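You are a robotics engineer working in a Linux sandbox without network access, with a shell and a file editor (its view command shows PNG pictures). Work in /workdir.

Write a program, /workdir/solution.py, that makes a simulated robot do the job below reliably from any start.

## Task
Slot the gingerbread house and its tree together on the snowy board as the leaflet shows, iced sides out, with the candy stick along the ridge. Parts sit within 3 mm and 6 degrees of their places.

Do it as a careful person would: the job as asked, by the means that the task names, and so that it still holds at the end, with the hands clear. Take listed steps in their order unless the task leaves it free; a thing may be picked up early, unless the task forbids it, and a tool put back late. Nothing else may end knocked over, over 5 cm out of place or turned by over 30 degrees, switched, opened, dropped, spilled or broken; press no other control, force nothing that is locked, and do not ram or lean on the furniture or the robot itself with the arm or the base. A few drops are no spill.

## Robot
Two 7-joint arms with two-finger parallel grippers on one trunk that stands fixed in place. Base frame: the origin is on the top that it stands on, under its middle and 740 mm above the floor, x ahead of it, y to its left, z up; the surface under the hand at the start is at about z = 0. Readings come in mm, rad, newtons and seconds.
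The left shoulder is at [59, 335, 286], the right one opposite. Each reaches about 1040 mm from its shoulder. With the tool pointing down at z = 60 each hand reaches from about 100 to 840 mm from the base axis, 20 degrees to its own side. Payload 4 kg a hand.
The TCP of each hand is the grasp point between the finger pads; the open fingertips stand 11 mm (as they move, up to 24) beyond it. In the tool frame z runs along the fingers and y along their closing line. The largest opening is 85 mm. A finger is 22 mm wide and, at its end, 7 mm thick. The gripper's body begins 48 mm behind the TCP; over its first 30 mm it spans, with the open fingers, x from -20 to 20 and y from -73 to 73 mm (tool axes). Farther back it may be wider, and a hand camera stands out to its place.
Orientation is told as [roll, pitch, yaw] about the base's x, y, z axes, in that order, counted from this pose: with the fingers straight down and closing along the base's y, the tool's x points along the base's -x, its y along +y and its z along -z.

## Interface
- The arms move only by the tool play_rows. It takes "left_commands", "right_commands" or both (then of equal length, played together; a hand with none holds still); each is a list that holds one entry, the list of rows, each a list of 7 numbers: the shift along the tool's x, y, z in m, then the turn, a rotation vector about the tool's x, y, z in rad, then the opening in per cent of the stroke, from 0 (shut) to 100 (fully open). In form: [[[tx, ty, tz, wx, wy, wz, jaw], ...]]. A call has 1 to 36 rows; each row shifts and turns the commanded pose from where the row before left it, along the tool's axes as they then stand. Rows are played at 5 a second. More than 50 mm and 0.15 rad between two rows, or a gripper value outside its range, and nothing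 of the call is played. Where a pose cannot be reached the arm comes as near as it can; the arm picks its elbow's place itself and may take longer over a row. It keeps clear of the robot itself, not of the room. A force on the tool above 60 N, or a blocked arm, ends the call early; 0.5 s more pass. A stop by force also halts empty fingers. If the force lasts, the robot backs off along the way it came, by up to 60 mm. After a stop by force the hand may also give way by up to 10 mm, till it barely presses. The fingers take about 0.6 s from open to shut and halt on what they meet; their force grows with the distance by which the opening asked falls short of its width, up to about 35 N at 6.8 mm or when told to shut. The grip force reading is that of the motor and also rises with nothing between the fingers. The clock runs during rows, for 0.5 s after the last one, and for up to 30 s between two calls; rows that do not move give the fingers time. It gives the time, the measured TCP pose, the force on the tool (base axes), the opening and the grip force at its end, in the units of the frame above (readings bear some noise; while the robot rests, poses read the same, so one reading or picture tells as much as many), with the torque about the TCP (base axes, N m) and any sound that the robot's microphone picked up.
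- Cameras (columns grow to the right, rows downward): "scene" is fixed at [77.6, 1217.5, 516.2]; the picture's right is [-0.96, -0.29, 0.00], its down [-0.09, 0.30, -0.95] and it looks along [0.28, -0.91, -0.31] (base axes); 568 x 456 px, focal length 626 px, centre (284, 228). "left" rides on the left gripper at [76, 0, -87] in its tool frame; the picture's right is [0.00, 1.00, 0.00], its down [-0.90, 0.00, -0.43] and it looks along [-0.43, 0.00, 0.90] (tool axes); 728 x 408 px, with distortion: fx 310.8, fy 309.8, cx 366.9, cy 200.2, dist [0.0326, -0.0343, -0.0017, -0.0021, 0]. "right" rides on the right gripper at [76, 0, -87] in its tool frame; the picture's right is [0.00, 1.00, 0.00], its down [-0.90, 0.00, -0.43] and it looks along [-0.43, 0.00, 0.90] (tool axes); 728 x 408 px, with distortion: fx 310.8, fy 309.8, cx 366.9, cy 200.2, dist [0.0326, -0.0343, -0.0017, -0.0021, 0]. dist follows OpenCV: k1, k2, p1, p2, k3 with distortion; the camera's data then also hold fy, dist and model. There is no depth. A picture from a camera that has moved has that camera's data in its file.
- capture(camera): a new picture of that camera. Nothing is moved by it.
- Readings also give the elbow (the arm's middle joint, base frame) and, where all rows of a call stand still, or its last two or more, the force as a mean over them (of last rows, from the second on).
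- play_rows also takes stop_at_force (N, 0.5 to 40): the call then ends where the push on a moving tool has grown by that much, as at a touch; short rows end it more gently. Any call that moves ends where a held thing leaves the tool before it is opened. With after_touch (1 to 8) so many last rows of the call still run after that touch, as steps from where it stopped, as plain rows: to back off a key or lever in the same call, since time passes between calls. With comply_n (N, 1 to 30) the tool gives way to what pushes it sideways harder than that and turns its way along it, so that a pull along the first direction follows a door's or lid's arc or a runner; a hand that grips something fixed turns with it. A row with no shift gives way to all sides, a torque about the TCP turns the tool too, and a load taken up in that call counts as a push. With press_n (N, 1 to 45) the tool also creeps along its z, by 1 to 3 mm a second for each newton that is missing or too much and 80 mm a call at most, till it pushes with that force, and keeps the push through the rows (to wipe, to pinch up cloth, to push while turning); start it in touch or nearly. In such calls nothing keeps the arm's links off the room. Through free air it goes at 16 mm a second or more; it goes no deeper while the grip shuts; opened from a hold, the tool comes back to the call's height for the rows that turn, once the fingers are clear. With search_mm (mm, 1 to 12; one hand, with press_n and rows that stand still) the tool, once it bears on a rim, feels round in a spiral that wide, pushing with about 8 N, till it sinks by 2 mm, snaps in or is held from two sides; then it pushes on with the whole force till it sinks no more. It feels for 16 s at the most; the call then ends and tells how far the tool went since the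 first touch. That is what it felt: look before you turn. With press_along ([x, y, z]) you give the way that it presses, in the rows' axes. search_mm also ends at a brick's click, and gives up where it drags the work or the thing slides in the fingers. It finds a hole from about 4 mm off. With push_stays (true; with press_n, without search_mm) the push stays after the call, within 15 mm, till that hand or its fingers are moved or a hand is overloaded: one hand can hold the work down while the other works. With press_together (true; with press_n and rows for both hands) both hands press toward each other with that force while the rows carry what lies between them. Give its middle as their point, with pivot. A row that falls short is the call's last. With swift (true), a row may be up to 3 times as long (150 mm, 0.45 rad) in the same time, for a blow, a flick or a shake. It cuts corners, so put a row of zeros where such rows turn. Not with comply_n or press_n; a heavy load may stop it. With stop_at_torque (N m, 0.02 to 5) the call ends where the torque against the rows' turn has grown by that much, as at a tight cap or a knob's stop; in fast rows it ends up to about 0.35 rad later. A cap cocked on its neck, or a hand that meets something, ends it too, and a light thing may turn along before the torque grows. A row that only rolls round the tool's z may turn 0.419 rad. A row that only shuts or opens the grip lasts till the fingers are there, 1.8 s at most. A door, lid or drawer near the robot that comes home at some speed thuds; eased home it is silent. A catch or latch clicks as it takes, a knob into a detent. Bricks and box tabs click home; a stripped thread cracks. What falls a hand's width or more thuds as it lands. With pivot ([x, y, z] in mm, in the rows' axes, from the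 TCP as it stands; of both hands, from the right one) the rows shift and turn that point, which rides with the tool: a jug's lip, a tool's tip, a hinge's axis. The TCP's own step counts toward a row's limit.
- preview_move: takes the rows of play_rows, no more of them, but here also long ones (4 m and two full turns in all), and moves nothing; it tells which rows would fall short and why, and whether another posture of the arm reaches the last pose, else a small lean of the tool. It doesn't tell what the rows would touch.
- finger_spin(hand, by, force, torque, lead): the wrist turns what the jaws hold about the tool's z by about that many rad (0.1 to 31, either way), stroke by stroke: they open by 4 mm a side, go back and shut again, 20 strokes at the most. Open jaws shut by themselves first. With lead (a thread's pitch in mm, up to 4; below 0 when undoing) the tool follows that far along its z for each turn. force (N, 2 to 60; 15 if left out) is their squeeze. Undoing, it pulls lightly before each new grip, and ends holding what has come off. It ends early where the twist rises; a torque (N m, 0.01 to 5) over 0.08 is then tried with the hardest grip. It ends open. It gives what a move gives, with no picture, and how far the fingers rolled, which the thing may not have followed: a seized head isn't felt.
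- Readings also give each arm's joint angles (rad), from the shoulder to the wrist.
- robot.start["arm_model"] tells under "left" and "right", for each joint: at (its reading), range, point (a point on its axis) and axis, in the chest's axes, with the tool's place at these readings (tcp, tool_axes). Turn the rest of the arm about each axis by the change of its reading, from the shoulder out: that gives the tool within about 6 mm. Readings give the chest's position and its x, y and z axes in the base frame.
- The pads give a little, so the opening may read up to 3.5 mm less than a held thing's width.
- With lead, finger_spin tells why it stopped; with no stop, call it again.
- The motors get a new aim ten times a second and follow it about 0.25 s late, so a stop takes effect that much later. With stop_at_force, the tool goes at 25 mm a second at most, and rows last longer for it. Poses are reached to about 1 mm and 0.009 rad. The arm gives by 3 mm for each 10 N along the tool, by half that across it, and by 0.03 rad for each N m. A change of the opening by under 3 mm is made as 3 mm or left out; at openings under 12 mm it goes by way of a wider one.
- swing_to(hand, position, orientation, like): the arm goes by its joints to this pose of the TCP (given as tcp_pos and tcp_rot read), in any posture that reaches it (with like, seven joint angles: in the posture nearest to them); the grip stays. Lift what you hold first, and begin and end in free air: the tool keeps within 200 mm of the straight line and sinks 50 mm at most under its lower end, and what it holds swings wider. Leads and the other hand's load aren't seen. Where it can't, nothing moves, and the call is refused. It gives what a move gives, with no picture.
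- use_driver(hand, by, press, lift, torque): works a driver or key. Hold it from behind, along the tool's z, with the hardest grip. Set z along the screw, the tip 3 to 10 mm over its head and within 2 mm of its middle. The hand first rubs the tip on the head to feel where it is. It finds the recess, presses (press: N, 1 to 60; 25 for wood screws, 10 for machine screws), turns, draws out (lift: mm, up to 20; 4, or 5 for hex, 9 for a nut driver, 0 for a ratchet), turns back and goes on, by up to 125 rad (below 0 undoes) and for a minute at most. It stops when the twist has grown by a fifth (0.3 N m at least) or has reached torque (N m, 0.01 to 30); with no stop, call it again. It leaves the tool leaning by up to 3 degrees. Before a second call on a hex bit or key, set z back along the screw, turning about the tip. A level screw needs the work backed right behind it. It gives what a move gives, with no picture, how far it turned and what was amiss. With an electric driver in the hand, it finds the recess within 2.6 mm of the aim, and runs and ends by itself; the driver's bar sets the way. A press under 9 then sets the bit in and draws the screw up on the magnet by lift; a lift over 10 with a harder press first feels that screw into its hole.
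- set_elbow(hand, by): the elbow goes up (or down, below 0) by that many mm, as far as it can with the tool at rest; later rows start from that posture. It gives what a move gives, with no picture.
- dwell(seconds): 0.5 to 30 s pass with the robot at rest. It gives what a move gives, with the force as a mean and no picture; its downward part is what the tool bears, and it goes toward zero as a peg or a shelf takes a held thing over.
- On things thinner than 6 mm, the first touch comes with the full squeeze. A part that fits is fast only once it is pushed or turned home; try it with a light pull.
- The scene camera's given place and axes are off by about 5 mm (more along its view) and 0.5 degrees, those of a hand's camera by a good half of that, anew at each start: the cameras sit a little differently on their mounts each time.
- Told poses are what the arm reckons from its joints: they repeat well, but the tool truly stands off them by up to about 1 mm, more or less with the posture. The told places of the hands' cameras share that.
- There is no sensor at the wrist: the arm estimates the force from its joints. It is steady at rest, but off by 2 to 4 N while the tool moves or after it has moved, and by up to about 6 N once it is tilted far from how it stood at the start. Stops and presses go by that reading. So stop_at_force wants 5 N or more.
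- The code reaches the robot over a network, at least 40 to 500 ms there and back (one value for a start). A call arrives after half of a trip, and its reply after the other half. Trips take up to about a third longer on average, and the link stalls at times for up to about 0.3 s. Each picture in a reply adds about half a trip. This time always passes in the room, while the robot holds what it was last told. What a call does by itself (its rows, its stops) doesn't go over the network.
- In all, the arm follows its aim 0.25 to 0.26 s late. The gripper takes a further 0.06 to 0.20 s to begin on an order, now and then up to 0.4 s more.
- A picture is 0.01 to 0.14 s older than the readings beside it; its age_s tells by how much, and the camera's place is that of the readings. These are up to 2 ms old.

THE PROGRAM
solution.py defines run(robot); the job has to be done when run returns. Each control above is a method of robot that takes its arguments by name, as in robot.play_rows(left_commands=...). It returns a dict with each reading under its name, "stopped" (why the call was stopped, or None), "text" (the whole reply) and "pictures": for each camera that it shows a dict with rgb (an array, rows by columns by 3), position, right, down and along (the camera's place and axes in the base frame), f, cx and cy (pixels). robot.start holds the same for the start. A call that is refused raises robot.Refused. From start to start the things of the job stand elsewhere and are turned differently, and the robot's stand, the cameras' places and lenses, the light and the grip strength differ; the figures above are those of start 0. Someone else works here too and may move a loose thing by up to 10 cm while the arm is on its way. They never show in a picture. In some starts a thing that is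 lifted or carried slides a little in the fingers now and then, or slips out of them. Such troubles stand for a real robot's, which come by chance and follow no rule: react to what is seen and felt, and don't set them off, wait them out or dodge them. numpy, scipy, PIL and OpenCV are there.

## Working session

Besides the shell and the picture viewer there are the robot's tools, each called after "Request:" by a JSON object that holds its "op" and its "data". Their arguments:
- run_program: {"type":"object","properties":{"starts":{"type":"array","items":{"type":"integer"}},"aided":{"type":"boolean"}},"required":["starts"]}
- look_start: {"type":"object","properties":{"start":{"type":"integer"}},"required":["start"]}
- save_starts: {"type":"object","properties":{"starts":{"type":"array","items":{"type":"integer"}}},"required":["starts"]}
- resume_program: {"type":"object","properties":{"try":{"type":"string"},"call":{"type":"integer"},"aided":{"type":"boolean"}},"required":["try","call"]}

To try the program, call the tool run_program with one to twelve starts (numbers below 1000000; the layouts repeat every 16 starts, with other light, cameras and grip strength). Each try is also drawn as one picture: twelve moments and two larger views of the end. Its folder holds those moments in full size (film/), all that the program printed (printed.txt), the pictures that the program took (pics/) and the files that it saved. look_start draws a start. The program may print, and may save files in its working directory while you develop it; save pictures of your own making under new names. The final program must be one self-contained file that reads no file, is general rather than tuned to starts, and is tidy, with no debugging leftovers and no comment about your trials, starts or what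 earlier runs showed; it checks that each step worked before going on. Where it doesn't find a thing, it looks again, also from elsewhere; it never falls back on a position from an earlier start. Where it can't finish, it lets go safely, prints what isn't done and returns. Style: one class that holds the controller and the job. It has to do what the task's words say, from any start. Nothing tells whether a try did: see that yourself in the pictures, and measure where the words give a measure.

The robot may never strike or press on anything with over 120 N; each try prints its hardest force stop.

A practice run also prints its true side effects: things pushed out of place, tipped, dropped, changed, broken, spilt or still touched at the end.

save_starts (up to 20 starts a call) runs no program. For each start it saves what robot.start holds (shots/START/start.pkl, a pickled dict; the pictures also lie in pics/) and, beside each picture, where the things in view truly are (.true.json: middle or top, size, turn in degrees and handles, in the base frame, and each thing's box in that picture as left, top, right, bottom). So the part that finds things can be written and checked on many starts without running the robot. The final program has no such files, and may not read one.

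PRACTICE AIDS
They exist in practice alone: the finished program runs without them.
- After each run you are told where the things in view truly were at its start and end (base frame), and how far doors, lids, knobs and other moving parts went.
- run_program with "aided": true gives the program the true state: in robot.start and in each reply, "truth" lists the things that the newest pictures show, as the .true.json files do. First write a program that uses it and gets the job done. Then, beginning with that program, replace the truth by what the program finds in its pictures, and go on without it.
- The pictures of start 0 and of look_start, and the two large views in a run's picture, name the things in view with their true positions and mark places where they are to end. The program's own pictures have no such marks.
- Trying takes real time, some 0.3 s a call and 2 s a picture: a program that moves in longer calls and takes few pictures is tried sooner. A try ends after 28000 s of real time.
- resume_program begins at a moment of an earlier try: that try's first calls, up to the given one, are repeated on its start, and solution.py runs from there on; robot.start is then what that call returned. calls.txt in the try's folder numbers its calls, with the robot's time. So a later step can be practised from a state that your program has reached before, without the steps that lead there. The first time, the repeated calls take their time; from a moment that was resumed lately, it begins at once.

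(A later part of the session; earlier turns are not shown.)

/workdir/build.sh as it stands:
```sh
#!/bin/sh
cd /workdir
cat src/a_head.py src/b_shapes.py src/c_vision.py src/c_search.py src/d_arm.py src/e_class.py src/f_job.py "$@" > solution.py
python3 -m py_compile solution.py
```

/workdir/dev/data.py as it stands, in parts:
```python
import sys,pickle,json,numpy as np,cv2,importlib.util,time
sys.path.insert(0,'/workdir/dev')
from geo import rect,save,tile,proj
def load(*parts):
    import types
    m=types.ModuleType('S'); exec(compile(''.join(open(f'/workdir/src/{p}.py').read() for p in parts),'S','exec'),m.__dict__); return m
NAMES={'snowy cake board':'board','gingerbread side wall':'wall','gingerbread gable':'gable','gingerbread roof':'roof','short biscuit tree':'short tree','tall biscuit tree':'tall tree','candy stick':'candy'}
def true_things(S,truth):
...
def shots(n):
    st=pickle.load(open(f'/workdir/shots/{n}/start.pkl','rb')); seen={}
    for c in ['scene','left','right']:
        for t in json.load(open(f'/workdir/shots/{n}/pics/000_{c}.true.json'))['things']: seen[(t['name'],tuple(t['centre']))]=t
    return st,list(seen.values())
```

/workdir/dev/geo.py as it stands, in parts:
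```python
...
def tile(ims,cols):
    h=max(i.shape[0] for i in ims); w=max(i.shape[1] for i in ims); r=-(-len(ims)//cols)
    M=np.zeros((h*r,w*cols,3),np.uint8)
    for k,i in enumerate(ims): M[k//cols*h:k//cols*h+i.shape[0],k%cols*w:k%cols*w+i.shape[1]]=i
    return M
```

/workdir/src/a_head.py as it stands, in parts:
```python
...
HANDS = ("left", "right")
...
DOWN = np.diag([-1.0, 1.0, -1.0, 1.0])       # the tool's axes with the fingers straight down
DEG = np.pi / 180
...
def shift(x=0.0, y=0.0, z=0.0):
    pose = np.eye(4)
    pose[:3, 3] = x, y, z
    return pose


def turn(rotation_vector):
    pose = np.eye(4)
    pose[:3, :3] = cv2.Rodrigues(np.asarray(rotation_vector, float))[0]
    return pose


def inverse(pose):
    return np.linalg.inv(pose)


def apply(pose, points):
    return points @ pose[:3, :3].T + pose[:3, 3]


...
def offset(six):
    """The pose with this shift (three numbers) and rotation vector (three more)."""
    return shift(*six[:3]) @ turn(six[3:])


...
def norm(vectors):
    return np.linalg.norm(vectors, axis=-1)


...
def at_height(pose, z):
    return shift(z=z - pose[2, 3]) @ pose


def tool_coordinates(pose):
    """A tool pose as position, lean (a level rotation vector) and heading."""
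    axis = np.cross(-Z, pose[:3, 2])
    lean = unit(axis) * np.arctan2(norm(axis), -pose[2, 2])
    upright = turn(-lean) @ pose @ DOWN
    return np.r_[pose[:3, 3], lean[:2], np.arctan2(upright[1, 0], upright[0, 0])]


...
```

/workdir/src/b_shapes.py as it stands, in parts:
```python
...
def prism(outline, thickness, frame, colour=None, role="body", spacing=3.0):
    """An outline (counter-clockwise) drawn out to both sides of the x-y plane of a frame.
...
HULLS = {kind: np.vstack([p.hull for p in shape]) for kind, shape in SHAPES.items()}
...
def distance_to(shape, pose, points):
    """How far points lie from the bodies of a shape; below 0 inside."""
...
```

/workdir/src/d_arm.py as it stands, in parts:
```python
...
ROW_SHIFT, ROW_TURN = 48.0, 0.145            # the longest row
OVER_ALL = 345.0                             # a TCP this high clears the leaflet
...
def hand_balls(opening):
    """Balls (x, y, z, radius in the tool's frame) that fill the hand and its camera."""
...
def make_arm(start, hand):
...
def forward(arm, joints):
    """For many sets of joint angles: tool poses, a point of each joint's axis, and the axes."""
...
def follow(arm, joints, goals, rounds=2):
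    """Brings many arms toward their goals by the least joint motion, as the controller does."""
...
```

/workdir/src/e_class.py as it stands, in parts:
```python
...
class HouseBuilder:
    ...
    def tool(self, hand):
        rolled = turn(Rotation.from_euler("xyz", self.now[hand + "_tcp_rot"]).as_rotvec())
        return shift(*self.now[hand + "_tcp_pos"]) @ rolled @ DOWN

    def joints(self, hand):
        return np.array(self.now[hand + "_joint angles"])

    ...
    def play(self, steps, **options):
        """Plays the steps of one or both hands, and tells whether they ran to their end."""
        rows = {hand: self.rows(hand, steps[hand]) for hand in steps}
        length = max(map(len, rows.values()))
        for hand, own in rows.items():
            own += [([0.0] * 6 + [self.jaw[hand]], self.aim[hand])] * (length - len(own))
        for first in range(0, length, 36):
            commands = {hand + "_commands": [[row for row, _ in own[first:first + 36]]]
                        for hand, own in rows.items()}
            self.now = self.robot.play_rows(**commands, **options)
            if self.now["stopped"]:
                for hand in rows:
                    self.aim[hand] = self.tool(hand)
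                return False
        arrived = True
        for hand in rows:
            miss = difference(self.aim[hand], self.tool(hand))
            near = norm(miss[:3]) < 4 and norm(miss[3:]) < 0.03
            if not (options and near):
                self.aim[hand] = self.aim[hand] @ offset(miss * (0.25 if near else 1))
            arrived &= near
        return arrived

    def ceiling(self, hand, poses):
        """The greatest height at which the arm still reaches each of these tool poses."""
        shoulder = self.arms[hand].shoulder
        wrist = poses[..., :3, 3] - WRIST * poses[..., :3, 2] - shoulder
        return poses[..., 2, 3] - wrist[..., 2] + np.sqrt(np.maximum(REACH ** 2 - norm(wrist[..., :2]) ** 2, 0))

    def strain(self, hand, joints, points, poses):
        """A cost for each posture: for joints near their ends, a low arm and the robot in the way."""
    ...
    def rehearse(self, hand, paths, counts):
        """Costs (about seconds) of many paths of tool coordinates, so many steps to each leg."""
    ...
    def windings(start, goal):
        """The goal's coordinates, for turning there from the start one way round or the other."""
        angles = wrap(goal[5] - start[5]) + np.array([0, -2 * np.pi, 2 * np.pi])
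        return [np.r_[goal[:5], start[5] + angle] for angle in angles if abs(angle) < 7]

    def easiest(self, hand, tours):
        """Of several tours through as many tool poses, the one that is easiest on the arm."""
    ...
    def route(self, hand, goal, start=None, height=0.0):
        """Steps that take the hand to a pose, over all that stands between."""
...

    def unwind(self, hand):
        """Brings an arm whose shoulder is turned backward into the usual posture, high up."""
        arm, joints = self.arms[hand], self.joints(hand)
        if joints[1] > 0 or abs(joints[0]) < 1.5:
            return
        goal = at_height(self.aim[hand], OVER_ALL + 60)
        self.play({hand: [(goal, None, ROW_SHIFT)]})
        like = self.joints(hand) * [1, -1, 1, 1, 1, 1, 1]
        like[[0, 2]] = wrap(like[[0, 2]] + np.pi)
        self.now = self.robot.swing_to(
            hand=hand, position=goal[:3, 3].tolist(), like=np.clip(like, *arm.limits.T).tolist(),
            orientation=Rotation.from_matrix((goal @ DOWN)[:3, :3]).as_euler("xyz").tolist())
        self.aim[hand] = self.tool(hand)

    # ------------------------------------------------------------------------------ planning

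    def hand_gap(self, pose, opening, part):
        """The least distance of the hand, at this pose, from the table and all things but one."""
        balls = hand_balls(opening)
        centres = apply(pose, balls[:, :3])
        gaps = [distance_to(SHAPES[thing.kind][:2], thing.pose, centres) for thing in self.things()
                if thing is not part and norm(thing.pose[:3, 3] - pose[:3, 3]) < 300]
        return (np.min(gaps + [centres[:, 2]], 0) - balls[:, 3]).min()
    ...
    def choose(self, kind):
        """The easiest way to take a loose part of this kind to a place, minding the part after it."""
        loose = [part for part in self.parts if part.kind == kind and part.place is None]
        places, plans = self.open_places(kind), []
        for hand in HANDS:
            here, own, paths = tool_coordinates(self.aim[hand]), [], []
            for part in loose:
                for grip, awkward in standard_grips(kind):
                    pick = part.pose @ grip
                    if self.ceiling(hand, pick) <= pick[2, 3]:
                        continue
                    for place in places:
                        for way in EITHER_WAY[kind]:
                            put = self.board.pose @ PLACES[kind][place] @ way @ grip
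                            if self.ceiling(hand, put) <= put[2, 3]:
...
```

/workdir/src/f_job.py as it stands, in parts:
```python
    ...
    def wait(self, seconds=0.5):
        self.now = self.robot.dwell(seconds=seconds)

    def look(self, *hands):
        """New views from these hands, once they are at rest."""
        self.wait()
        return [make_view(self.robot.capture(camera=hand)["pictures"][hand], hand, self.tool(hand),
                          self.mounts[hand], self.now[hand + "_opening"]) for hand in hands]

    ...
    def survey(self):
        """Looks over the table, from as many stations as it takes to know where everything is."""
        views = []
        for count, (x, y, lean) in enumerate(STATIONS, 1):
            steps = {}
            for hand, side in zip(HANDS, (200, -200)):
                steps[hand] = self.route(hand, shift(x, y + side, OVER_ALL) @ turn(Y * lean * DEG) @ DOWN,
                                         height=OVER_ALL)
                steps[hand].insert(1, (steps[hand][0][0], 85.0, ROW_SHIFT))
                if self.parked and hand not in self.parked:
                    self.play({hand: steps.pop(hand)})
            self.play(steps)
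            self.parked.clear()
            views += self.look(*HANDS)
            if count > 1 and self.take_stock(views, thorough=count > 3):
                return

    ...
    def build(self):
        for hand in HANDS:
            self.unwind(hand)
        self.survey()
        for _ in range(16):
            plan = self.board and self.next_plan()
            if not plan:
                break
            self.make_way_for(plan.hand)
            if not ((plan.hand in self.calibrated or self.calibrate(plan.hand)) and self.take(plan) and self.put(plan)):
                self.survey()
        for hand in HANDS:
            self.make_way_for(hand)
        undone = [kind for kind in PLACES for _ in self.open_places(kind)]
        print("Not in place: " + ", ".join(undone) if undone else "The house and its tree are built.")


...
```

```bash
cd /workdir; ls shots; cat > dev/fake.py <<'E'
# kinematic stand-in for the robot: checks plans offline (truth only)
import sys,pickle,json,numpy as np
sys.path.insert(0,'/workdir/dev')
from data import *
import os
S=load('a_head','b_shapes','c_vision','c_search','d_arm','e_class',*[f[:-3] for f in sorted(os.listdir('/workdir/src')) if f[0]>'e' and f.endswith('.py')])
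class Fake:
    Refused=ValueError
    def __init__(s,n):
        s.start,s.truth=shots(n); s.now=dict(s.start); s.arms={h:S.make_arm(s.start,h) for h in S.HANDS}
        s.q={h:np.array(s.start[h+'_joint angles']) for h in S.HANDS}; s.cmd={h:S.forward(s.arms[h],s.q[h][None])[0][0] for h in S.HANDS}
        s.worst={}; s.tag=''; s.b=None
        t=[t for t in s.truth if 'leaflet' in t['name']][0]; s.leaf=S.shift(*t['centre'][:2])@S.turn(S.Z*t['yaw']*S.DEG); w,d,h=t['size']
        bd=[t for t in s.truth if 'snowy' in t['name']][0]; g=np.sign(S.apply(S.inverse(s.leaf),np.array(bd['centre']))[1])
        o=[(g*d/2,0),(-g*d/2,h),(-g*d/2,0)]; o=o if g>0 else o[::-1]
        s.lshape=[S.prism(o,w,S.turn(S.Z*np.pi/2)@S.UPRIGHT,spacing=200)]
    def low(s,key,v,info=''):
        if v<s.worst.get(key,(1e9,))[0]: s.worst[key]=(round(float(v),2),s.tag,info)
    def rep(s):
        s.now=dict(s.now); s.now['text']=''
        for h in S.HANDS:
            T=S.forward(s.arms[h],s.q[h][None])[0][0]
            s.now[h+'_tcp_pos']=T[:3,3].round(1).tolist(); s.now[h+'_tcp_rot']=S.Rotation.from_matrix((T@S.DOWN)[:3,:3]).as_euler('xyz').tolist(); s.now[h+'_joint angles']=s.q[h].tolist()
        return s.now
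    def play_rows(s,**kw):
        for h in S.HANDS:
            if h+'_commands' in kw:
                rows=kw[h+'_commands'][0]; assert len(rows)<=36
                for r in rows:
                    assert S.norm(np.array(r[:3]))<=0.05 and S.norm(np.array(r[3:6]))<=0.15,r
                    s.cmd[h]=s.cmd[h]@S.offset(np.array(r[:6])*np.repeat([1000,1],3))
                    q,m,p=S.follow(s.arms[h],s.q[h][None],s.cmd[h][None],5); s.q[h]=q[0]
                    mm=np.minimum(q[0]-s.arms[h].limits[:,0],s.arms[h].limits[:,1]-q[0])
                    s.low('joint',mm.min(),f'{h[0]}{mm.argmin()+1}'); s.low('miss',-m[0])
                    B=S.hand_balls(r[6]*.85); c=S.apply(s.cmd[h],B[:,:3]); rad=B[:,3]
                    links=np.array([p[0,3]*(1-k)+p[0,5]*k for k in np.linspace(0,1,6)]); c=np.vstack([c,links]); rad=np.r_[rad,[50]*6]
                    if s.b.held and h==s.b.busy: e=S.apply(s.cmd[h]@s.b.held.in_hand,S.HULLS[s.b.held.kind]); c=np.vstack([c,e]); rad=np.r_[rad,np.zeros(len(e))]
                    s.low('leaf',(S.distance_to(s.lshape,s.leaf,c)-rad).min())
                s.now[h+'_opening']=rows[-1][6]*.85+.9
        s.now['t']+=len(rows)*.2+.7; return s.rep()
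    def swing_to(s,hand,position,orientation,like):
        s.cmd[hand]=S.shift(*position)@S.turn(S.Rotation.from_euler('xyz',orientation).as_rotvec())@S.DOWN
        s.q[hand]=S.follow(s.arms[hand],np.array([like]),s.cmd[hand][None],9)[0][0]; return s.rep()
    def dwell(s,seconds): s.now['t']+=seconds+.2; return s.rep()
def sees(views,thing,*a,**k): thing.support=1; thing.shown=99; return True
S.measure=sees; S.fit=lambda views,things,*a,**k:[sees(0,t) for t in things]
class B(S.HouseBuilder):
    busy=None; plans=None
    def look(s,*hands): s.wait(); s.robot.now['t']+=.3; return [None]
    def follow_board(s,*a): return True
    def take_stock(s,views,thorough):
        if s.board is None:
            T=true_things(S,s.robot.truth)
            for t in T: t.place=None; t.fallen=False
            s.board=[t for t in T if t.kind=='board'][0]; s.parts=[t for t in T if t.kind!='board']
        return len(views)>=s.stations
    def next_plan(s):
        p=super().next_plan()
        if p: s.busy=p.hand; s.plans.append(f"{p.hand[0]}{p.cost:.0f}/{np.degrees(np.hypot(*S.tool_coordinates(p.grip)[3:5])):.0f}"); s.robot.tag=p.part.kind
        return p
if __name__=='__main__':
    import io,contextlib
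    for n in map(int,sys.argv[2:]):
        f=Fake(n); b=f.b=B(f); b.plans=[]; b.stations=int(sys.argv[1]); o=io.StringIO()
        with contextlib.redirect_stdout(o): b.build()
        print(n,'t',round(f.now['t']),f.worst,' '.join(b.plans),o.getvalue().strip()[:60].replace('The house and its tree are built.',''))
E
(python3 dev/fake.py 2 0 1 2 3 4 5 6 7 > /tmp/f1.txt 2>&1 & python3 dev/fake.py 2 8 9 10 11 12 13 14 15 > /tmp/f2.txt 2>&1; wait); cat /tmp/f1.txt /tmp/f2.txt | sed "s/'//g"
```

```text
0
1
10
11
12
13
14
15
2
3
4
5
6
7
8
9
Traceback (most recent call last):
  File "/workdir/dev/fake.py", line 64, in <module>
    f=Fake(n); b=f.b=B(f); b.plans=[]; b.stations=int(sys.argv[1]); o=io.StringIO()
  File "/workdir/dev/fake.py", line 13, in __init__
    t=[t for t in s.truth if leaflet in t[name]][0]; s.leaf=S.shift(*t[centre][:2])@S.turn(S.Z*t[yaw]*S.DEG); w,d,h=t[size]
      ~~~~~~~~~~~~~~~~~~~~~~~~~~~~~~~~~~~~~~~~~~~~~~^^^
IndexError: list index out of range
8 t 284 {joint: (0.08, short tree, r7), miss: (-0.0, tall tree, ), leaf: (54.43, candy, )} r4/0 r6/0 r4/0 r6/0 r10/20 l21/20 r28/20 r6/0 r4/0 
9 t 261 {joint: (0.2, wall, l7), miss: (-0.0, tall tree, ), leaf: (60.83, tall tree, )} r5/0 r5/0 r4/0 r7/0 r4/0 r6/0 r5/0 r6/0 r4/0 
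10 t 259 {joint: (0.19, wall, r7), miss: (-0.0, tall tree, ), leaf: (60.79, tall tree, )} r4/0 r6/0 r4/0 r7/0 r4/0 r7/0 r5/0 r5/0 r4/0 
11 t 263 {joint: (0.18, , r6), miss: (-0.0, tall tree, ), leaf: (60.82, tall tree, )} r5/0 r6/0 r4/0 r7/0 r4/0 r7/0 r8/0 r5/0 r4/0 
12 t 290 {joint: (0.15, roof, l4), miss: (-0.0, tall tree, ), leaf: (56.06, candy, )} r4/0 r7/0 r4/0 r6/0 r8/20 l20/20 r12/0 r3/0 r4/0 
13 t 285 {joint: (0.12, roof, l4), miss: (-0.0, tall tree, ), leaf: (56.1, candy, )} r4/0 r6/0 r4/0 r6/0 r8/20 l27/20 r12/0 r4/0 r4/0 
14 t 258 {joint: (0.2, wall, l7), miss: (-0.0, tall tree, ), leaf: (56.33, gable, )} r4/0 r6/0 r4/0 r7/0 r4/0 r7/0 r5/0 r5/0 r4/0 
15 t 263 {joint: (0.12, wall, r7), miss: (-0.0, tall tree, ), leaf: (60.8, tall tree, )} r5/0 r6/0 r4/0 r7/0 r4/0 r8/0 r8/0 r6/0 r4/0 
```

```bash
cd /workdir; python3 - <<'E'
import sys; sys.path.insert(0,'dev')
from data import *
for n in range(16):
    st,T=shots(n); f=lambda k:[(t['centre'][:2],t['yaw']) for t in T if k in t['name']]
    print(n,len(T),'board',f('snowy'),'leaf',f('leaflet'),'trays',f('bread board'))
E
```

```text
0 11 board [([460.0, 23.0], 39.0)] leaf [] trays [([237.0, 194.0], 135.0)]
1 13 board [([455.0, -9.0], 27.0)] leaf [([221.0, -191.0], 138.0)] trays [([653.0, -226.0], 136.0), ([237.0, 194.0], 135.0)]
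2 13 board [([504.0, -24.0], 138.0)] leaf [([273.0, -195.0], 135.0)] trays [([272.0, 159.0], 135.0), ([684.0, -260.0], 132.0)]
3 12 board [([486.0, 28.0], -62.0)] leaf [([275.0, 235.0], 37.0)] trays [([272.0, -159.0], 45.0)]
4 13 board [([482.0, 9.0], 36.0)] leaf [([280.0, -233.0], 136.0)] trays [([261.0, 194.0], 134.0), ([641.0, -242.0], 131.0)]
5 13 board [([464.0, -13.0], -9.0)] leaf [([170.0, -9.0], 90.0)] trays [([405.0, -320.0], 90.0), ([405.0, 270.0], 90.0)]
6 13 board [([473.0, 10.0], 131.0)] leaf [([262.0, -223.0], 137.0)] trays [([655.0, -228.0], 135.0), ([237.0, 194.0], 135.0)]
7 13 board [([511.0, -18.0], 127.0)] leaf [([284.0, -241.0], 135.0)] trays [([272.0, 159.0], 135.0), ([689.0, -258.0], 135.0)]
8 13 board [([468.0, 3.0], -114.0)] leaf [([263.0, -227.0], 146.0)] trays [([247.0, 192.0], 133.0), ([654.0, -223.0], 135.0)]
9 13 board [([484.0, -46.0], 135.0)] leaf [([279.0, -220.0], 134.0)] trays [([279.0, 168.0], 138.0), ([680.0, -264.0], 130.0)]
10 13 board [([473.0, 7.0], 129.0)] leaf [([250.0, -188.0], 142.0)] trays [([237.0, 194.0], 135.0), ([654.0, -223.0], 135.0)]
11 13 board [([465.0, 10.0], 135.0)] leaf [([240.0, -242.0], 144.0)] trays [([237.0, 194.0], 135.0), ([647.0, -230.0], 128.0)]
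12 13 board [([486.0, 23.0], 31.0)] leaf [([223.0, -209.0], 136.0)] trays [([654.0, -232.0], 130.0), ([252.0, 188.0], 134.0)]
13 13 board [([452.0, 19.0], -127.0)] leaf [([262.0, -222.0], 144.0)] trays [([648.0, -233.0], 136.0), ([237.0, 194.0], 135.0)]
14 13 board [([423.0, -31.0], 130.0)] leaf [([257.0, -180.0], 134.0)] trays [([652.0, -234.0], 135.0), ([237.0, 194.0], 135.0)]
15 13 board [([448.0, -28.0], 137.0)] leaf [([277.0, -204.0], 136.0)] trays [([246.0, 197.0], 132.0), ([651.0, -234.0], 136.0)]
```

```bash
cd /workdir; sed -i "s/t=\[t for t in s.truth if 'leaflet' in t\['name'\]\]\[0\]/t=([t for t in s.truth if 'leaflet' in t['name']]+[dict(centre=[250,-210,0],yaw=136,size=[420,193,265])])[0]/" dev/fake.py; (python3 dev/fake.py 2 0 1 2 3 4 5 6 7 > /tmp/f1.txt 2>&1 & python3 dev/fake.py 12 0 3 5 8 13 > /tmp/f2.txt 2>&1; wait); cat /tmp/f1.txt /tmp/f2.txt | sed "s/'//g"
```

```text
0 t 299 {joint: (-0.18, wall, r6), miss: (-0.0, tall tree, ), leaf: (67.06, tall tree, )} l7/0 l21/20 l10/0 l20/20 l25/20 r35/20 r9/0 r3/0 r4/0 
1 t 261 {joint: (0.13, gable, r7), miss: (-0.0, tall tree, ), leaf: (78.58, tall tree, )} r3/0 r7/0 r4/0 r6/0 r10/20 r9/20 r9/0 r3/0 r4/0 
2 t 261 {joint: (0.19, wall, l7), miss: (-0.0, tall tree, ), leaf: (60.78, tall tree, )} r4/0 r6/0 r4/0 r7/0 r4/0 r7/0 r5/0 r5/0 r4/0 
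3 t 268 {joint: (0.2, wall, r7), miss: (-0.0, tall tree, ), leaf: (61.8, tall tree, )} l4/0 l6/0 l4/0 l6/0 l7/20 l9/20 l5/0 l3/0 l4/0 
4 t 261 {joint: (0.12, roof, r6), miss: (-0.0, tall tree, ), leaf: (61.4, tall tree, )} r4/0 r7/0 r4/0 r6/0 r10/20 r19/20 r5/0 r3/0 r4/0 
5 t 275 {joint: (0.19, wall, l7), miss: (-0.0, tall tree, ), leaf: (61.77, gable, )} r4/0 r7/0 r4/0 r8/0 r5/0 r12/20 r19/20 r3/0 r4/0 
6 t 269 {joint: (0.22, wall, l7), miss: (-0.0, tall tree, ), leaf: (60.81, tall tree, )} r4/0 r6/0 r4/0 r7/0 r6/0 r10/20 r8/0 r5/0 r4/0 
7 t 269 {joint: (0.21, wall, l7), miss: (-0.0, tall tree, ), leaf: (60.85, tall tree, )} r5/0 r5/0 r4/0 r7/0 r6/0 r10/20 r6/0 r5/0 r4/0 
0 t 312 {joint: (-0.24, , r7), miss: (-0.0, tall tree, ), leaf: (67.07, tall tree, )} l7/0 r18/0 r5/0 r5/0 r8/20 r28/20 r5/0 r3/0 r4/0 
3 t 280 {joint: (-0.12, wall, r7), miss: (-0.0, tall tree, ), leaf: (61.83, tall tree, )} l4/0 l6/0 l4/0 l6/0 l7/20 l9/20 l5/0 l3/0 l4/0 
5 t 287 {joint: (-0.09, , l7), miss: (-0.0, tall tree, ), leaf: (62.74, gable, )} r4/0 r7/0 r4/0 r8/0 r5/0 r12/20 r19/20 r3/0 r4/0 
8 t 296 {joint: (-0.01, , l7), miss: (-0.0, tall tree, ), leaf: (55.47, candy, )} r8/0 r3/0 r4/0 r6/0 r10/20 l21/20 r28/20 r3/0 r4/0 
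13 t 299 {joint: (-0.05, , l7), miss: (-0.0, tall tree, ), leaf: (56.12, candy, )} r5/0 r6/0 r4/0 r6/0 r8/20 l27/20 r12/0 r4/0 r4/0 
```

```bash
cd /workdir; cat > /tmp/t4.py <<'E'
import sys; sys.path.insert(0,'/workdir/dev')
from fake import *
np.set_printoptions(precision=2,suppress=True,linewidth=170)
f=Fake(int(sys.argv[1])); b=f.b=B(f); b.plans=[]; b.stations=int(sys.argv[2])
o=f.play_rows
def pr(**kw):
    r=o(**kw)
    for h in S.HANDS:
        if h+'_commands' in kw and len(kw[h+'_commands'][0])>4 and f.now['t']<float(sys.argv[3]): print(round(f.now['t']),f.tag,h,len(kw[h+'_commands'][0]),S.tool_coordinates(f.cmd[h]),f.q[h])
    return r
f.play_rows=pr; b.build()
E
python3 /tmp/t4.py 0 2 75
```

```text
8  left 36 [299.74 200.39 345.11  -0.     0.26  -0.  ] [-0.29  0.14 -0.76  1.66 -0.02  1.61  2.66]
8  right 36 [ 321.96 -317.78  344.87   -0.      0.2    -1.57] [-1.02  0.69 -1.88  1.7   0.5   1.79  0.68]
11  left 11 [299.74 200.39 345.11  -0.     0.26  -0.  ] [-0.29  0.14 -0.76  1.66 -0.02  1.61  2.66]
11  right 11 [ 299.98 -199.77  344.74   -0.      0.26    0.  ] [-0.42  1.   -2.11  1.66  0.62  1.96  1.49]
14  left 6 [519.82 200.21 344.93  -0.     0.09  -0.  ] [-0.1   0.55 -0.69  1.11  0.3   1.66  2.63]
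14  right 6 [ 519.98 -199.75  344.84   -0.      0.09    0.  ] [-0.24  1.09 -1.98  1.1   1.18  2.16  2.04]
17 wall right 9 [ 330.07 -559.87  345.09   -0.     -0.     -0.97] [-1.34  1.15 -2.31  1.61  1.01  2.22  1.55]
20 wall left 8 [459.75  23.16 195.01  -0.     0.    -0.  ] [ 0.28  0.65 -0.64  1.46  0.4   1.17  2.16]
23 wall left 10 [459.82  23.11 240.01  -0.     0.     1.4 ] [ 0.46  0.54 -0.31  1.38  0.17  1.25  0.96]
27 wall left 10 [459.86  23.09 195.01  -0.     0.     2.79] [ 0.67  0.56  0.03  1.47 -0.02  1.11 -0.29]
30 wall left 5 [335.9  209.07 195.03  -0.     0.    -3.03] [ 0.56  0.13  0.17  2.12 -0.03  0.89 -0.49]
33 wall left 7 [335.91 209.05 106.03  -0.     0.     2.36] [ 0.41  0.33  0.    2.26 -0.    0.55  0.38]
36 wall left 10 [335.93 209.04  60.03  -0.     0.     2.36] [ 0.41  0.46  0.    2.31 -0.    0.37  0.38]
40 wall left 8 [466.9   28.76 112.02  -0.     0.     2.25] [ 0.63  0.67 -0.01  1.57  0.01  0.9   0.25]
46 wall left 11 [466.93  28.74  64.02  -0.     0.     2.25] [ 0.63  0.74 -0.01  1.62  0.01  0.78  0.25]
50 wall left 5 [466.95  28.75 129.02  -0.     0.     2.25] [ 0.63  0.64 -0.01  1.56  0.01  0.94  0.25]
54 wall left 7 [642.05 -97.16 195.02  -0.34   0.06   1.4 ] [ 0.42  1.08 -0.32  0.52 -0.04  1.42  1.18]
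57 wall left 7 [ 663.71 -121.23  106.02   -0.26   -0.23    2.3 ] [ 0.59  1.01 -0.04  0.92 -0.06  0.87  0.26]
61 wall left 10 [ 674.25 -132.94   62.78   -0.26   -0.23    2.3 ] [ 0.6   1.1  -0.03  0.86 -0.06  0.83  0.26]
67 wall left 24 [399.69 -31.22 142.81   0.27   0.22  -0.89] [ 1.16  0.93  0.74  1.17 -0.46  1.57 -2.73]
73 wall left 11 [399.68 -31.23  66.81   0.27   0.22  -0.89] [ 1.16  1.02  0.7   1.24 -0.5   1.42 -2.71]
The house and its tree are built.
```

```bash
cd /workdir; python3 - <<'E'
s=open('src/e_class.py').read()
i=s.index('    def unwind('); j=s.index('    # ------------------------------------------------------------------------------ planning')
s=s[:i]+'''    def unwind(self, hand, goal):
        """Swings an arm that would reach a pose badly, high up, into an easy posture over it."""
        arm, here = self.arms[hand], tool_coordinates(self.aim[hand])
        direct = np.array([[here, self.windings(here, tool_coordinates(goal))[0]]])
        joints = self.joints(hand)
        if self.rehearse(hand, direct, [10])[0] < 14 and (joints[1] > 0 or abs(joints[0]) < 1.5):
            return
        top = min(OVER_ALL + 60, self.ceiling(hand, self.aim[hand]))
        self.play({hand: [(at_height(self.aim[hand], max(top, here[2])), None, ROW_SHIFT)]})
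        goal = at_height(goal, OVER_ALL + 60)
        seeds = np.array([(base, 0.3, 0, 1.6, 0, 1.3, roll) for base in (-2, -1, 0, 1, 2) for roll in (-2, 0, 2)])
        goals = np.tile(goal, (len(seeds), 1, 1))
        joints, miss, points = follow(arm, seeds, goals, 30)
        cost = self.strain(hand, joints, points, goals) + 5000 * miss + 10 * abs(joints[:, 2])
        try:
            self.now = self.robot.swing_to(
                hand=hand, position=goal[:3, 3].tolist(),
                orientation=Rotation.from_matrix((goal @ DOWN)[:3, :3]).as_euler("xyz").tolist(),
                like=np.clip(joints[np.argmin(cost)], *arm.limits.T).tolist())
        except self.robot.Refused:
            return
        self.aim[hand] = self.tool(hand)

'''+s[j:]
open('src/e_class.py','w').write(s)
s=open('src/f_job.py').read()
i=s.index('            steps = {}\n'); j=s.index('            self.play(steps)')
s=s[:i]+'''            steps = {}
            for hand in sorted(HANDS, key=lambda hand: hand in self.parked):
                spot = shift(x, y + (200 if hand == "left" else -200), OVER_ALL)
                poses = [[spot @ turn(Z * heading) @ turn(Y * lean * DEG) @ DOWN] for heading in (0, -0.4, 0.4)]
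                goal = self.easiest(hand, poses)[0]
                if self.board is None and count == 1:
                    self.unwind(hand, goal)
                steps[hand] = self.route(hand, goal, height=OVER_ALL)
                steps[hand][-1] = (goal, 85.0, ROW_SHIFT + 1.5)
                if self.parked and hand not in self.parked:
                    self.play({hand: steps.pop(hand)})
'''+s[j:]
s=s.replace('''        for hand in HANDS:
            self.unwind(hand)
''','')
open('src/f_job.py','w').write(s)
E
(python3 dev/fake.py 2 0 1 2 3 4 5 6 7 8 9 > /tmp/f1.txt 2>&1 & python3 dev/fake.py 12 0 3 5 8 13 > /tmp/f2.txt 2>&1;python3 dev/fake.py 2 10 11 12 13 14 15 >> /tmp/f2.txt 2>&1; wait); cat /tmp/f1.txt /tmp/f2.txt | sed "s/'//g"; python3 /tmp/t4.py 0 2 35;  python3 /tmp/t4.py 5 2 25; for s in 1 3 5 6; do grep -h "unwound\|survey" runs/006_start$s/printed.txt | cut -c1-110; done
```

```text
0 t 270 {joint: (0.09, roof, r6), miss: (-0.0, tall tree, ), leaf: (67.08, tall tree, )} r4/0 r7/0 r4/0 r6/0 r9/20 r19/20 r18/20 r3/0 r5/0 
1 t 260 {joint: (0.13, gable, r7), miss: (-0.0, tall tree, ), leaf: (78.58, tall tree, )} r3/0 r7/0 r4/0 r6/0 r10/20 r9/20 r9/0 r3/0 r4/0 
2 t 260 {joint: (0.19, wall, l7), miss: (-0.0, tall tree, ), leaf: (60.78, tall tree, )} r4/0 r6/0 r4/0 r7/0 r4/0 r7/0 r5/0 r5/0 r4/0 
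3 t 262 {joint: (0.15, tall tree, l6), miss: (-0.0, tall tree, ), leaf: (61.83, tall tree, )} l4/0 l6/0 l4/0 l6/0 l7/20 l11/20 l5/0 l3/0 l4/0 
4 t 261 {joint: (0.12, roof, r6), miss: (-0.0, tall tree, ), leaf: (61.4, tall tree, )} r4/0 r7/0 r4/0 r6/0 r10/20 r19/20 r5/0 r3/0 r4/0 
5 t 274 {joint: (0.19, wall, l7), miss: (-0.0, tall tree, ), leaf: (62.75, gable, )} r4/0 r7/0 r4/0 r8/0 r5/0 r12/20 r19/20 r3/0 r4/0 
6 t 272 {joint: (0.22, wall, l7), miss: (-0.0, tall tree, ), leaf: (60.82, tall tree, )} r5/0 r5/0 r4/0 r10/0 r6/0 r10/20 r19/20 r5/0 r4/0 
7 t 269 {joint: (0.21, wall, l7), miss: (-0.0, tall tree, ), leaf: (60.85, tall tree, )} r5/0 r5/0 r4/0 r7/0 r6/0 r10/20 r6/0 r5/0 r4/0 
8 t 282 {joint: (0.14, roof, l4), miss: (-0.0, tall tree, ), leaf: (56.04, candy, )} r4/0 r6/0 r4/0 r6/0 r7/20 l21/20 r12/0 r3/0 r4/0 
9 t 260 {joint: (0.2, wall, l7), miss: (-0.0, tall tree, ), leaf: (60.84, tall tree, )} r4/0 r5/0 r4/0 r7/0 r5/0 r6/0 r5/0 r5/0 r4/0 
0 t 280 {joint: (0.09, roof, r6), miss: (-0.0, tall tree, ), leaf: (67.08, tall tree, )} r5/0 r7/0 r4/0 r6/0 r9/20 r19/20 r18/20 r3/0 r5/0 
3 t 272 {joint: (0.14, , l7), miss: (-0.0, tall tree, ), leaf: (61.83, tall tree, )} l4/0 l6/0 l4/0 l6/0 l7/20 l10/20 l5/0 l3/0 l4/0 
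5 t 286 {joint: (0.2, , l7), miss: (-0.0, tall tree, ), leaf: (61.76, gable, )} r4/0 r7/0 r4/0 r8/0 r5/0 r12/20 r19/20 r3/0 r4/0 
8 t 296 {joint: (0.1, , r7), miss: (-0.0, tall tree, ), leaf: (54.11, candy, )} r5/0 r6/0 r5/0 r4/0 r7/20 l21/20 r26/20 r3/0 r4/0 
13 t 298 {joint: (0.12, roof, l4), miss: (-0.0, tall tree, ), leaf: (56.12, candy, )} r5/0 r6/0 r4/0 r6/0 r8/20 l27/20 r12/0 r4/0 r4/0 
10 t 259 {joint: (0.19, wall, r7), miss: (-0.0, tall tree, ), leaf: (60.79, tall tree, )} r4/0 r6/0 r4/0 r7/0 r4/0 r7/0 r5/0 r5/0 r4/0 
11 t 263 {joint: (0.22, wall, l7), miss: (-0.0, tall tree, ), leaf: (60.8, tall tree, )} r4/0 r6/0 r4/0 r7/0 r4/0 r7/0 r19/20 r5/0 r4/0 
12 t 290 {joint: (0.15, roof, l4), miss: (-0.0, tall tree, ), leaf: (56.06, candy, )} r4/0 r7/0 r4/0 r6/0 r8/20 l20/20 r12/0 r3/0 r4/0 
13 t 284 {joint: (0.12, roof, l4), miss: (-0.0, tall tree, ), leaf: (56.1, candy, )} r4/0 r6/0 r4/0 r6/0 r8/20 l27/20 r12/0 r4/0 r4/0 
14 t 258 {joint: (0.2, wall, l7), miss: (-0.0, tall tree, ), leaf: (56.33, gable, )} r4/0 r6/0 r4/0 r7/0 r4/0 r7/0 r5/0 r5/0 r4/0 
15 t 263 {joint: (0.12, wall, r7), miss: (-0.0, tall tree, ), leaf: (60.8, tall tree, )} r5/0 r6/0 r4/0 r7/0 r4/0 r8/0 r8/0 r6/0 r4/0 
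6  left 5 [519.82 200.21 344.93  -0.     0.09  -0.  ] [-0.1   0.55 -0.69  1.11  0.3   1.66  2.63]
6  right 5 [ 520.   -200.    345.      0.03    0.08   -0.4 ] [ 0.31  0.45  0.12  1.15 -0.1   1.61  2.54]
9 wall left 9 [329.96 560.21 345.01  -0.     0.     0.98] [-0.99  0.12 -0.33  1.61  0.04  1.41  2.83]
12 wall right 10 [460.    23.   195.    -0.     0.    -0.79] [ 0.81  0.62  0.16  1.36 -0.1   1.17  1.71]
15 wall right 10 [460.    23.   240.    -0.     0.    -2.18] [ 1.    0.61  0.5   1.28 -0.29  1.32  0.46]
19 wall right 10 [460.    23.   195.    -0.     0.     2.71] [ 1.17  0.72  0.83  1.38 -0.53  1.27 -0.75]
24 wall right 14 [336.   209.   195.    -0.     0.    -1.69] [ 1.25  0.8   0.36  1.03 -0.26  1.35  0.52]
27 wall right 7 [336.   209.   106.    -0.     0.    -0.79] [ 1.16  0.88  0.14  1.16 -0.12  1.12  1.33]
30 wall right 10 [336.   209.    60.    -0.     0.    -0.79] [ 1.16  0.93  0.13  1.2  -0.12  1.02  1.34]
34 wall right 8 [466.99  28.66 112.    -0.     0.    -0.89] [ 0.8   0.74  0.15  1.44 -0.12  0.98  1.62]
The house and its tree are built.
2  left 6 [300.24 200.02 345.31   0.     0.26  -0.  ] [-0.07  0.12 -0.51  1.66 -0.05  1.61  2.7 ]
2  right 6 [ 299.77 -199.8   344.79    0.      0.26    0.  ] [-0.67  0.5  -1.61  1.65  0.29  1.67  2.17]
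5  left 5 [520.19 199.77 345.37  -0.     0.09  -0.  ] [ 0.02  0.51 -0.45  1.11  0.18  1.64  2.72]
5  right 5 [ 519.82 -199.76  344.7     0.03    0.08   -0.4 ] [-0.3   0.7  -1.2   1.12  0.57  1.73  2.02]
8 wall left 9 [330.45 559.98 345.11  -0.    -0.     0.98] [-0.74  0.11 -0.04  1.62  0.    1.41  2.86]
10 wall right 6 [463.74 -12.78 194.86   0.     0.    -0.79] [ 0.16  0.77 -0.96  1.41  0.64  1.28  1.2 ]
14 wall right 10 [463.83 -12.84 239.88   0.     0.    -2.18] [ 0.3   0.62 -0.64  1.34  0.37  1.3   0.01]
17 wall right 10 [463.87 -12.88 194.91   0.     0.     2.71] [ 0.49  0.6  -0.28  1.43  0.17  1.14 -1.24]
21 wall right 8 [ 484.93 -259.9   194.9     0.      0.     -2.47] [-0.23  0.47 -0.56  1.72  0.28  1.04  0.24]
24 wall right 7 [ 484.94 -259.92  105.92    0.      0.     -1.57] [-0.31  0.67 -0.71  1.84  0.56  0.85  0.89]
The house and its tree are built.
0.0 unwound left [364.2, 92.0, 345.3] q[0.44, 0.19, -0.27, 1.52, 0.05, 1.43, 2.43] f[0.0, 0.0, 0.0] o85.2  []
0.0 unwound right [417.8, -192.5, 264.7] q[-0.27, 0.33, -0.83, 1.72, 0.26, 1.2, 2.51] f[0.0, 0.0, 0.0] o85.2  
1.7 survey left [299.6, 199.9, 345.0] q[0.22, 0.09, -0.18, 1.67, -0.09, 1.62, 2.75] f[0.5, 2.0, -0.1] o85.2  [
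1.7 survey right [299.7, -200.3, 345.4] q[-0.38, 0.16, -0.88, 1.66, -0.01, 1.61, 2.63] f[3.5, 0.6, 1.3] o85.2 
4.5 survey left [520.6, 200.1, 345.2] q[0.19, 0.48, -0.11, 1.12, 0.03, 1.63, 2.85] f[0.3, 1.8, 0.6] o85.2  []
4.5 survey right [520.3, -200.5, 343.4] q[-0.13, 0.58, -0.77, 1.11, 0.34, 1.68, 2.6] f[0.1, 1.3, -1.2] o85.2  
0.0 unwound left [280.8, 599.7, 311.4] q[-1.21, 0.13, -0.36, 1.72, 0.04, 1.3, -2.3] f[0.0, 0.0, 0.0] o85.2  []
0.0 unwound right [444.0, -119.0, 332.9] q[0.12, 0.36, -0.56, 1.39, 0.19, 1.44, 2.47] f[0.0, 0.0, 0.0] o85.2  
10.3 survey left [300.6, 199.9, 344.8] q[-0.49, 0.19, -1.04, 1.66, 0.03, 1.61, 2.58] f[-0.8, 1.0, 1.0] o85.2  
10.3 survey right [300.4, -199.6, 345.2] q[-0.11, 0.12, -0.57, 1.66, -0.04, 1.61, 2.69] f[0.8, 1.6, -0.2] o85.
13.2 survey left [518.9, 201.1, 346.3] q[-0.18, 0.6, -0.89, 1.11, 0.4, 1.7, 2.55] f[0.0, -0.8, -0.6] o85.2  []
13.2 survey right [519.8, -199.8, 344.6] q[-0.02, 0.52, -0.51, 1.12, 0.2, 1.64, 2.7] f[0.9, 0.6, 2.2] o85.2  [
0.0 unwound left [439.7, 134.4, 348.8] q[0.12, 0.32, -0.51, 1.38, 0.15, 1.48, 2.52] f[0.0, 0.0, 0.0] o85.2  []
0.0 unwound right [467.4, -277.5, 275.0] q[-0.7, 0.69, -1.45, 1.61, 0.69, 1.46, 2.33] f[0.0, 0.0, 0.0] o85.2  
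1.9 survey left [299.8, 199.6, 345.3] q[-0.07, 0.12, -0.51, 1.66, -0.06, 1.62, 2.7] f[-1.2, 0.5, 1.3] o85.2  [
1.9 survey right [299.6, -200.0, 345.2] q[-0.68, 0.49, -1.61, 1.66, 0.28, 1.66, 2.17] f[0.6, 0.8, 0.7] o85.2  
4.1 survey left [520.9, 199.4, 345.5] q[0.01, 0.51, -0.46, 1.11, 0.18, 1.65, 2.73] f[0.1, 0.7, -0.6] o85.2  []
4.1 survey right [520.2, -200.5, 344.4] q[-0.28, 0.75, -1.28, 1.1, 0.66, 1.8, 2.37] f[-1.6, 1.2, 0.5] o85.2  [
0.0 unwound left [430.1, 162.8, 276.5] q[-0.08, 0.34, -0.68, 1.63, 0.22, 1.25, 2.5] f[0.0, 0.0, 0.0] o85.2  []
10.1 unwound right [464.2, -282.8, 404.9] q[-0.67, 0.56, -1.46, 1.26, 0.57, 1.78, 2.49] f[-0.7, -1.0, -0.7] o8
12.1 survey left [300.0, 199.6, 345.6] q[-0.24, 0.13, -0.7, 1.66, -0.04, 1.61, 2.68] f[3.1, 0.9, 0.6] o85.2  [
12.1 survey right [298.8, -199.9, 345.7] q[-0.68, 0.46, -1.56, 1.65, 0.25, 1.65, 2.23] f[0.8, -1.4, 0.0] o85.2
15.4 survey left [520.6, 200.0, 344.2] q[-0.07, 0.55, -0.63, 1.1, 0.27, 1.66, 2.66] f[2.5, 1.6, -0.6] o85.2  [
15.4 survey right [520.1, -200.4, 344.4] q[-0.27, 0.73, -1.24, 1.1, 0.63, 1.78, 2.38] f[0.2, -1.5, -0.6] o85.2
```

```bash
cd /workdir; ./build.sh dev/logged.py
```

```text
(no output)
```

Request:
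{"op": "run_program", "data": {"starts": [0,2,8], "aided": true}}

```text
start 0: the program ran to its end; ended at 457 s after 302 calls; force stops 0; side effects: none; picture: runs/009_start0/film.png
truly, at the start (base frame, mm): snowy cake board middle [460.0, 23.0, 11.0], turned 39.0 degrees; gingerbread side wall middle [677.0, -136.0, 38.0], turned 132.0 degrees; gingerbread gable middle [561.0, -239.0, 62.0], turned 132.0 degrees; gingerbread roof middle [735.0, -261.0, 18.0], turned 132.0 degrees; short biscuit tree middle [621.0, -186.0, 40.0], turned 132.0 degrees; gingerbread side wall middle [336.0, 209.0, 38.0], turned 135.0 degrees; gingerbread gable middle [226.0, 99.0, 62.0], turned 135.0 degrees; gingerbread roof middle [214.0, 274.0, 18.0], turned 135.0 degrees; tall biscuit tree middle [283.0, 156.0, 51.0], turned 135.0 degrees; candy stick middle [127.0, 191.0, 25.0], turned -136.0 degrees; second gingerbread board middle [237.0, 194.0, 12.0], turned 135.0 degrees
truly, at the end (base frame, mm): snowy cake board middle [460.0, 23.0, 11.0], turned 39.0 degrees; gingerbread side wall middle [398.0, -27.0, 44.0], turned -51.0 degrees; gingerbread gable middle [458.0, -29.0, 68.0], turned 40.0 degrees; gingerbread roof middle [466.0, 28.0, 99.0], turned -140.0 degrees; short biscuit tree middle [553.0, 47.0, 46.0], turned 129.0 degrees; gingerbread side wall middle [467.0, 30.0, 44.0], turned 129.0 degrees; gingerbread gable middle [407.0, 32.0, 68.0], turned -140.0 degrees; gingerbread roof middle [399.0, -26.0, 99.0], turned -140.0 degrees; tall biscuit tree middle [552.0, 48.0, 57.0], turned 39.0 degrees; candy stick middle [430.0, 4.0, 127.0], turned -140.0 degrees; gingerbread leaflet middle [277.0, -211.0, 133.0], turned 140.0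 degrees
Not in place: candy

start 2: the program ran to its end; ended at 549 s after 343 calls; force stops 0; side effects: none; picture: runs/009_start2/film.png
truly, at the start (base frame, mm): snowy cake board middle [504.0, -24.0, 11.0], turned 138.0 degrees; gingerbread side wall middle [703.0, -161.0, 38.0], turned 132.0 degrees; gingerbread gable middle [588.0, -266.0, 62.0], turned 132.0 degrees; gingerbread roof middle [762.0, -286.0, 18.0], turned 132.0 degrees; short biscuit tree middle [648.0, -212.0, 40.0], turned 132.0 degrees; gingerbread side wall middle [371.0, 173.0, 38.0], turned 135.0 degrees; gingerbread gable middle [262.0, 64.0, 62.0], turned 135.0 degrees; gingerbread roof middle [250.0, 238.0, 18.0], turned 135.0 degrees; tall biscuit tree middle [318.0, 120.0, 51.0], turned 135.0 degrees; candy stick middle [163.0, 156.0, 25.0], turned -136.0 degrees; gingerbread leaflet middle [273.0, -195.0, 133.0], turned 135.0 degrees; second gingerbread board middle [272.0, 159.0, 12.0], turned 135.0 degrees; first gingerbread board middle [684.0, -260.0, 10.0], turned 132.0 degrees
truly, at the end (base frame, mm): snowy cake board middle [504.0, -24.0, 11.0], turned 138.0 degrees; gingerbread side wall middle [704.0, -161.0, 38.0], turned 132.0 degrees; gingerbread gable middle [588.0, -266.0, 62.0], turned 132.0 degrees; gingerbread roof middle [762.0, -286.0, 18.0], turned 132.0 degrees; short biscuit tree middle [648.0, -212.0, 40.0], turned 132.0 degrees; gingerbread side wall middle [371.0, 173.0, 38.0], turned 135.0 degrees; gingerbread gable middle [262.0, 64.0, 62.0], turned 135.0 degrees; gingerbread roof middle [250.0, 238.0, 18.0], turned 135.0 degrees; tall biscuit tree middle [318.0, 120.0, 51.0], turned 135.0 degrees; candy stick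 middle [163.0, 156.0, 25.0], turned -136.0 degrees
Not in place: wall, wall, gable, gable, roof, roof, candy, short tree, tall tree

start 8: the program ran to its end; ended at 749 s after 406 calls; force stops 0; side effects: none; picture: runs/009_start8/film.png
truly, at the start (base frame, mm): snowy cake board middle [468.0, 3.0, 11.0], turned -114.0 degrees; gingerbread side wall middle [668.0, -124.0, 38.0], turned 135.0 degrees; gingerbread gable middle [559.0, -233.0, 62.0], turned 135.0 degrees; gingerbread roof middle [764.0, -228.0, 18.0], turned 111.0 degrees; short biscuit tree middle [615.0, -177.0, 40.0], turned 135.0 degrees; gingerbread side wall middle [346.0, 203.0, 38.0], turned 133.0 degrees; gingerbread gable middle [233.0, 97.0, 62.0], turned 133.0 degrees; gingerbread roof middle [227.0, 272.0, 18.0], turned 133.0 degrees; tall biscuit tree middle [291.0, 152.0, 51.0], turned 133.0 degrees; candy stick middle [137.0, 192.0, 25.0], turned -138.0 degrees; gingerbread leaflet middle [263.0, -227.0, 133.0], turned 146.0 degrees; second gingerbread board middle [247.0, 192.0, 12.0], turned 133.0 degrees; first gingerbread board middle [654.0, -223.0, 10.0], turned 135.0 degrees
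truly, at the end (base frame, mm): snowy cake board middle [468.0, 3.0, 11.0], turned -114.0 degrees; gingerbread side wall middle [668.0, -124.0, 38.0], turned 135.0 degrees; gingerbread gable middle [559.0, -233.0, 62.0], turned 135.0 degrees; gingerbread roof middle [764.0, -228.0, 18.0], turned 111.0 degrees; short biscuit tree middle [615.0, -177.0, 40.0], turned 135.0 degrees; gingerbread side wall middle [388.0, 170.0, 39.0], turned 133.0 degrees; gingerbread gable middle [233.0, 97.0, 62.0], turned 133.0 degrees; gingerbread roof middle [227.0, 272.0, 18.0], turned 133.0 degrees; tall biscuit tree middle [291.0, 152.0, 51.0], turned 133.0 degrees; candy stick middle [137.0, 192.0, 25.0], turned -138.0 degrees; gingerbread leaflet middle [263.0, -227.0, 133.0], turned 146.0 degrees
Not in place: wall, wall, gable, gable, roof, roof, candy, short tree, tall tree
```

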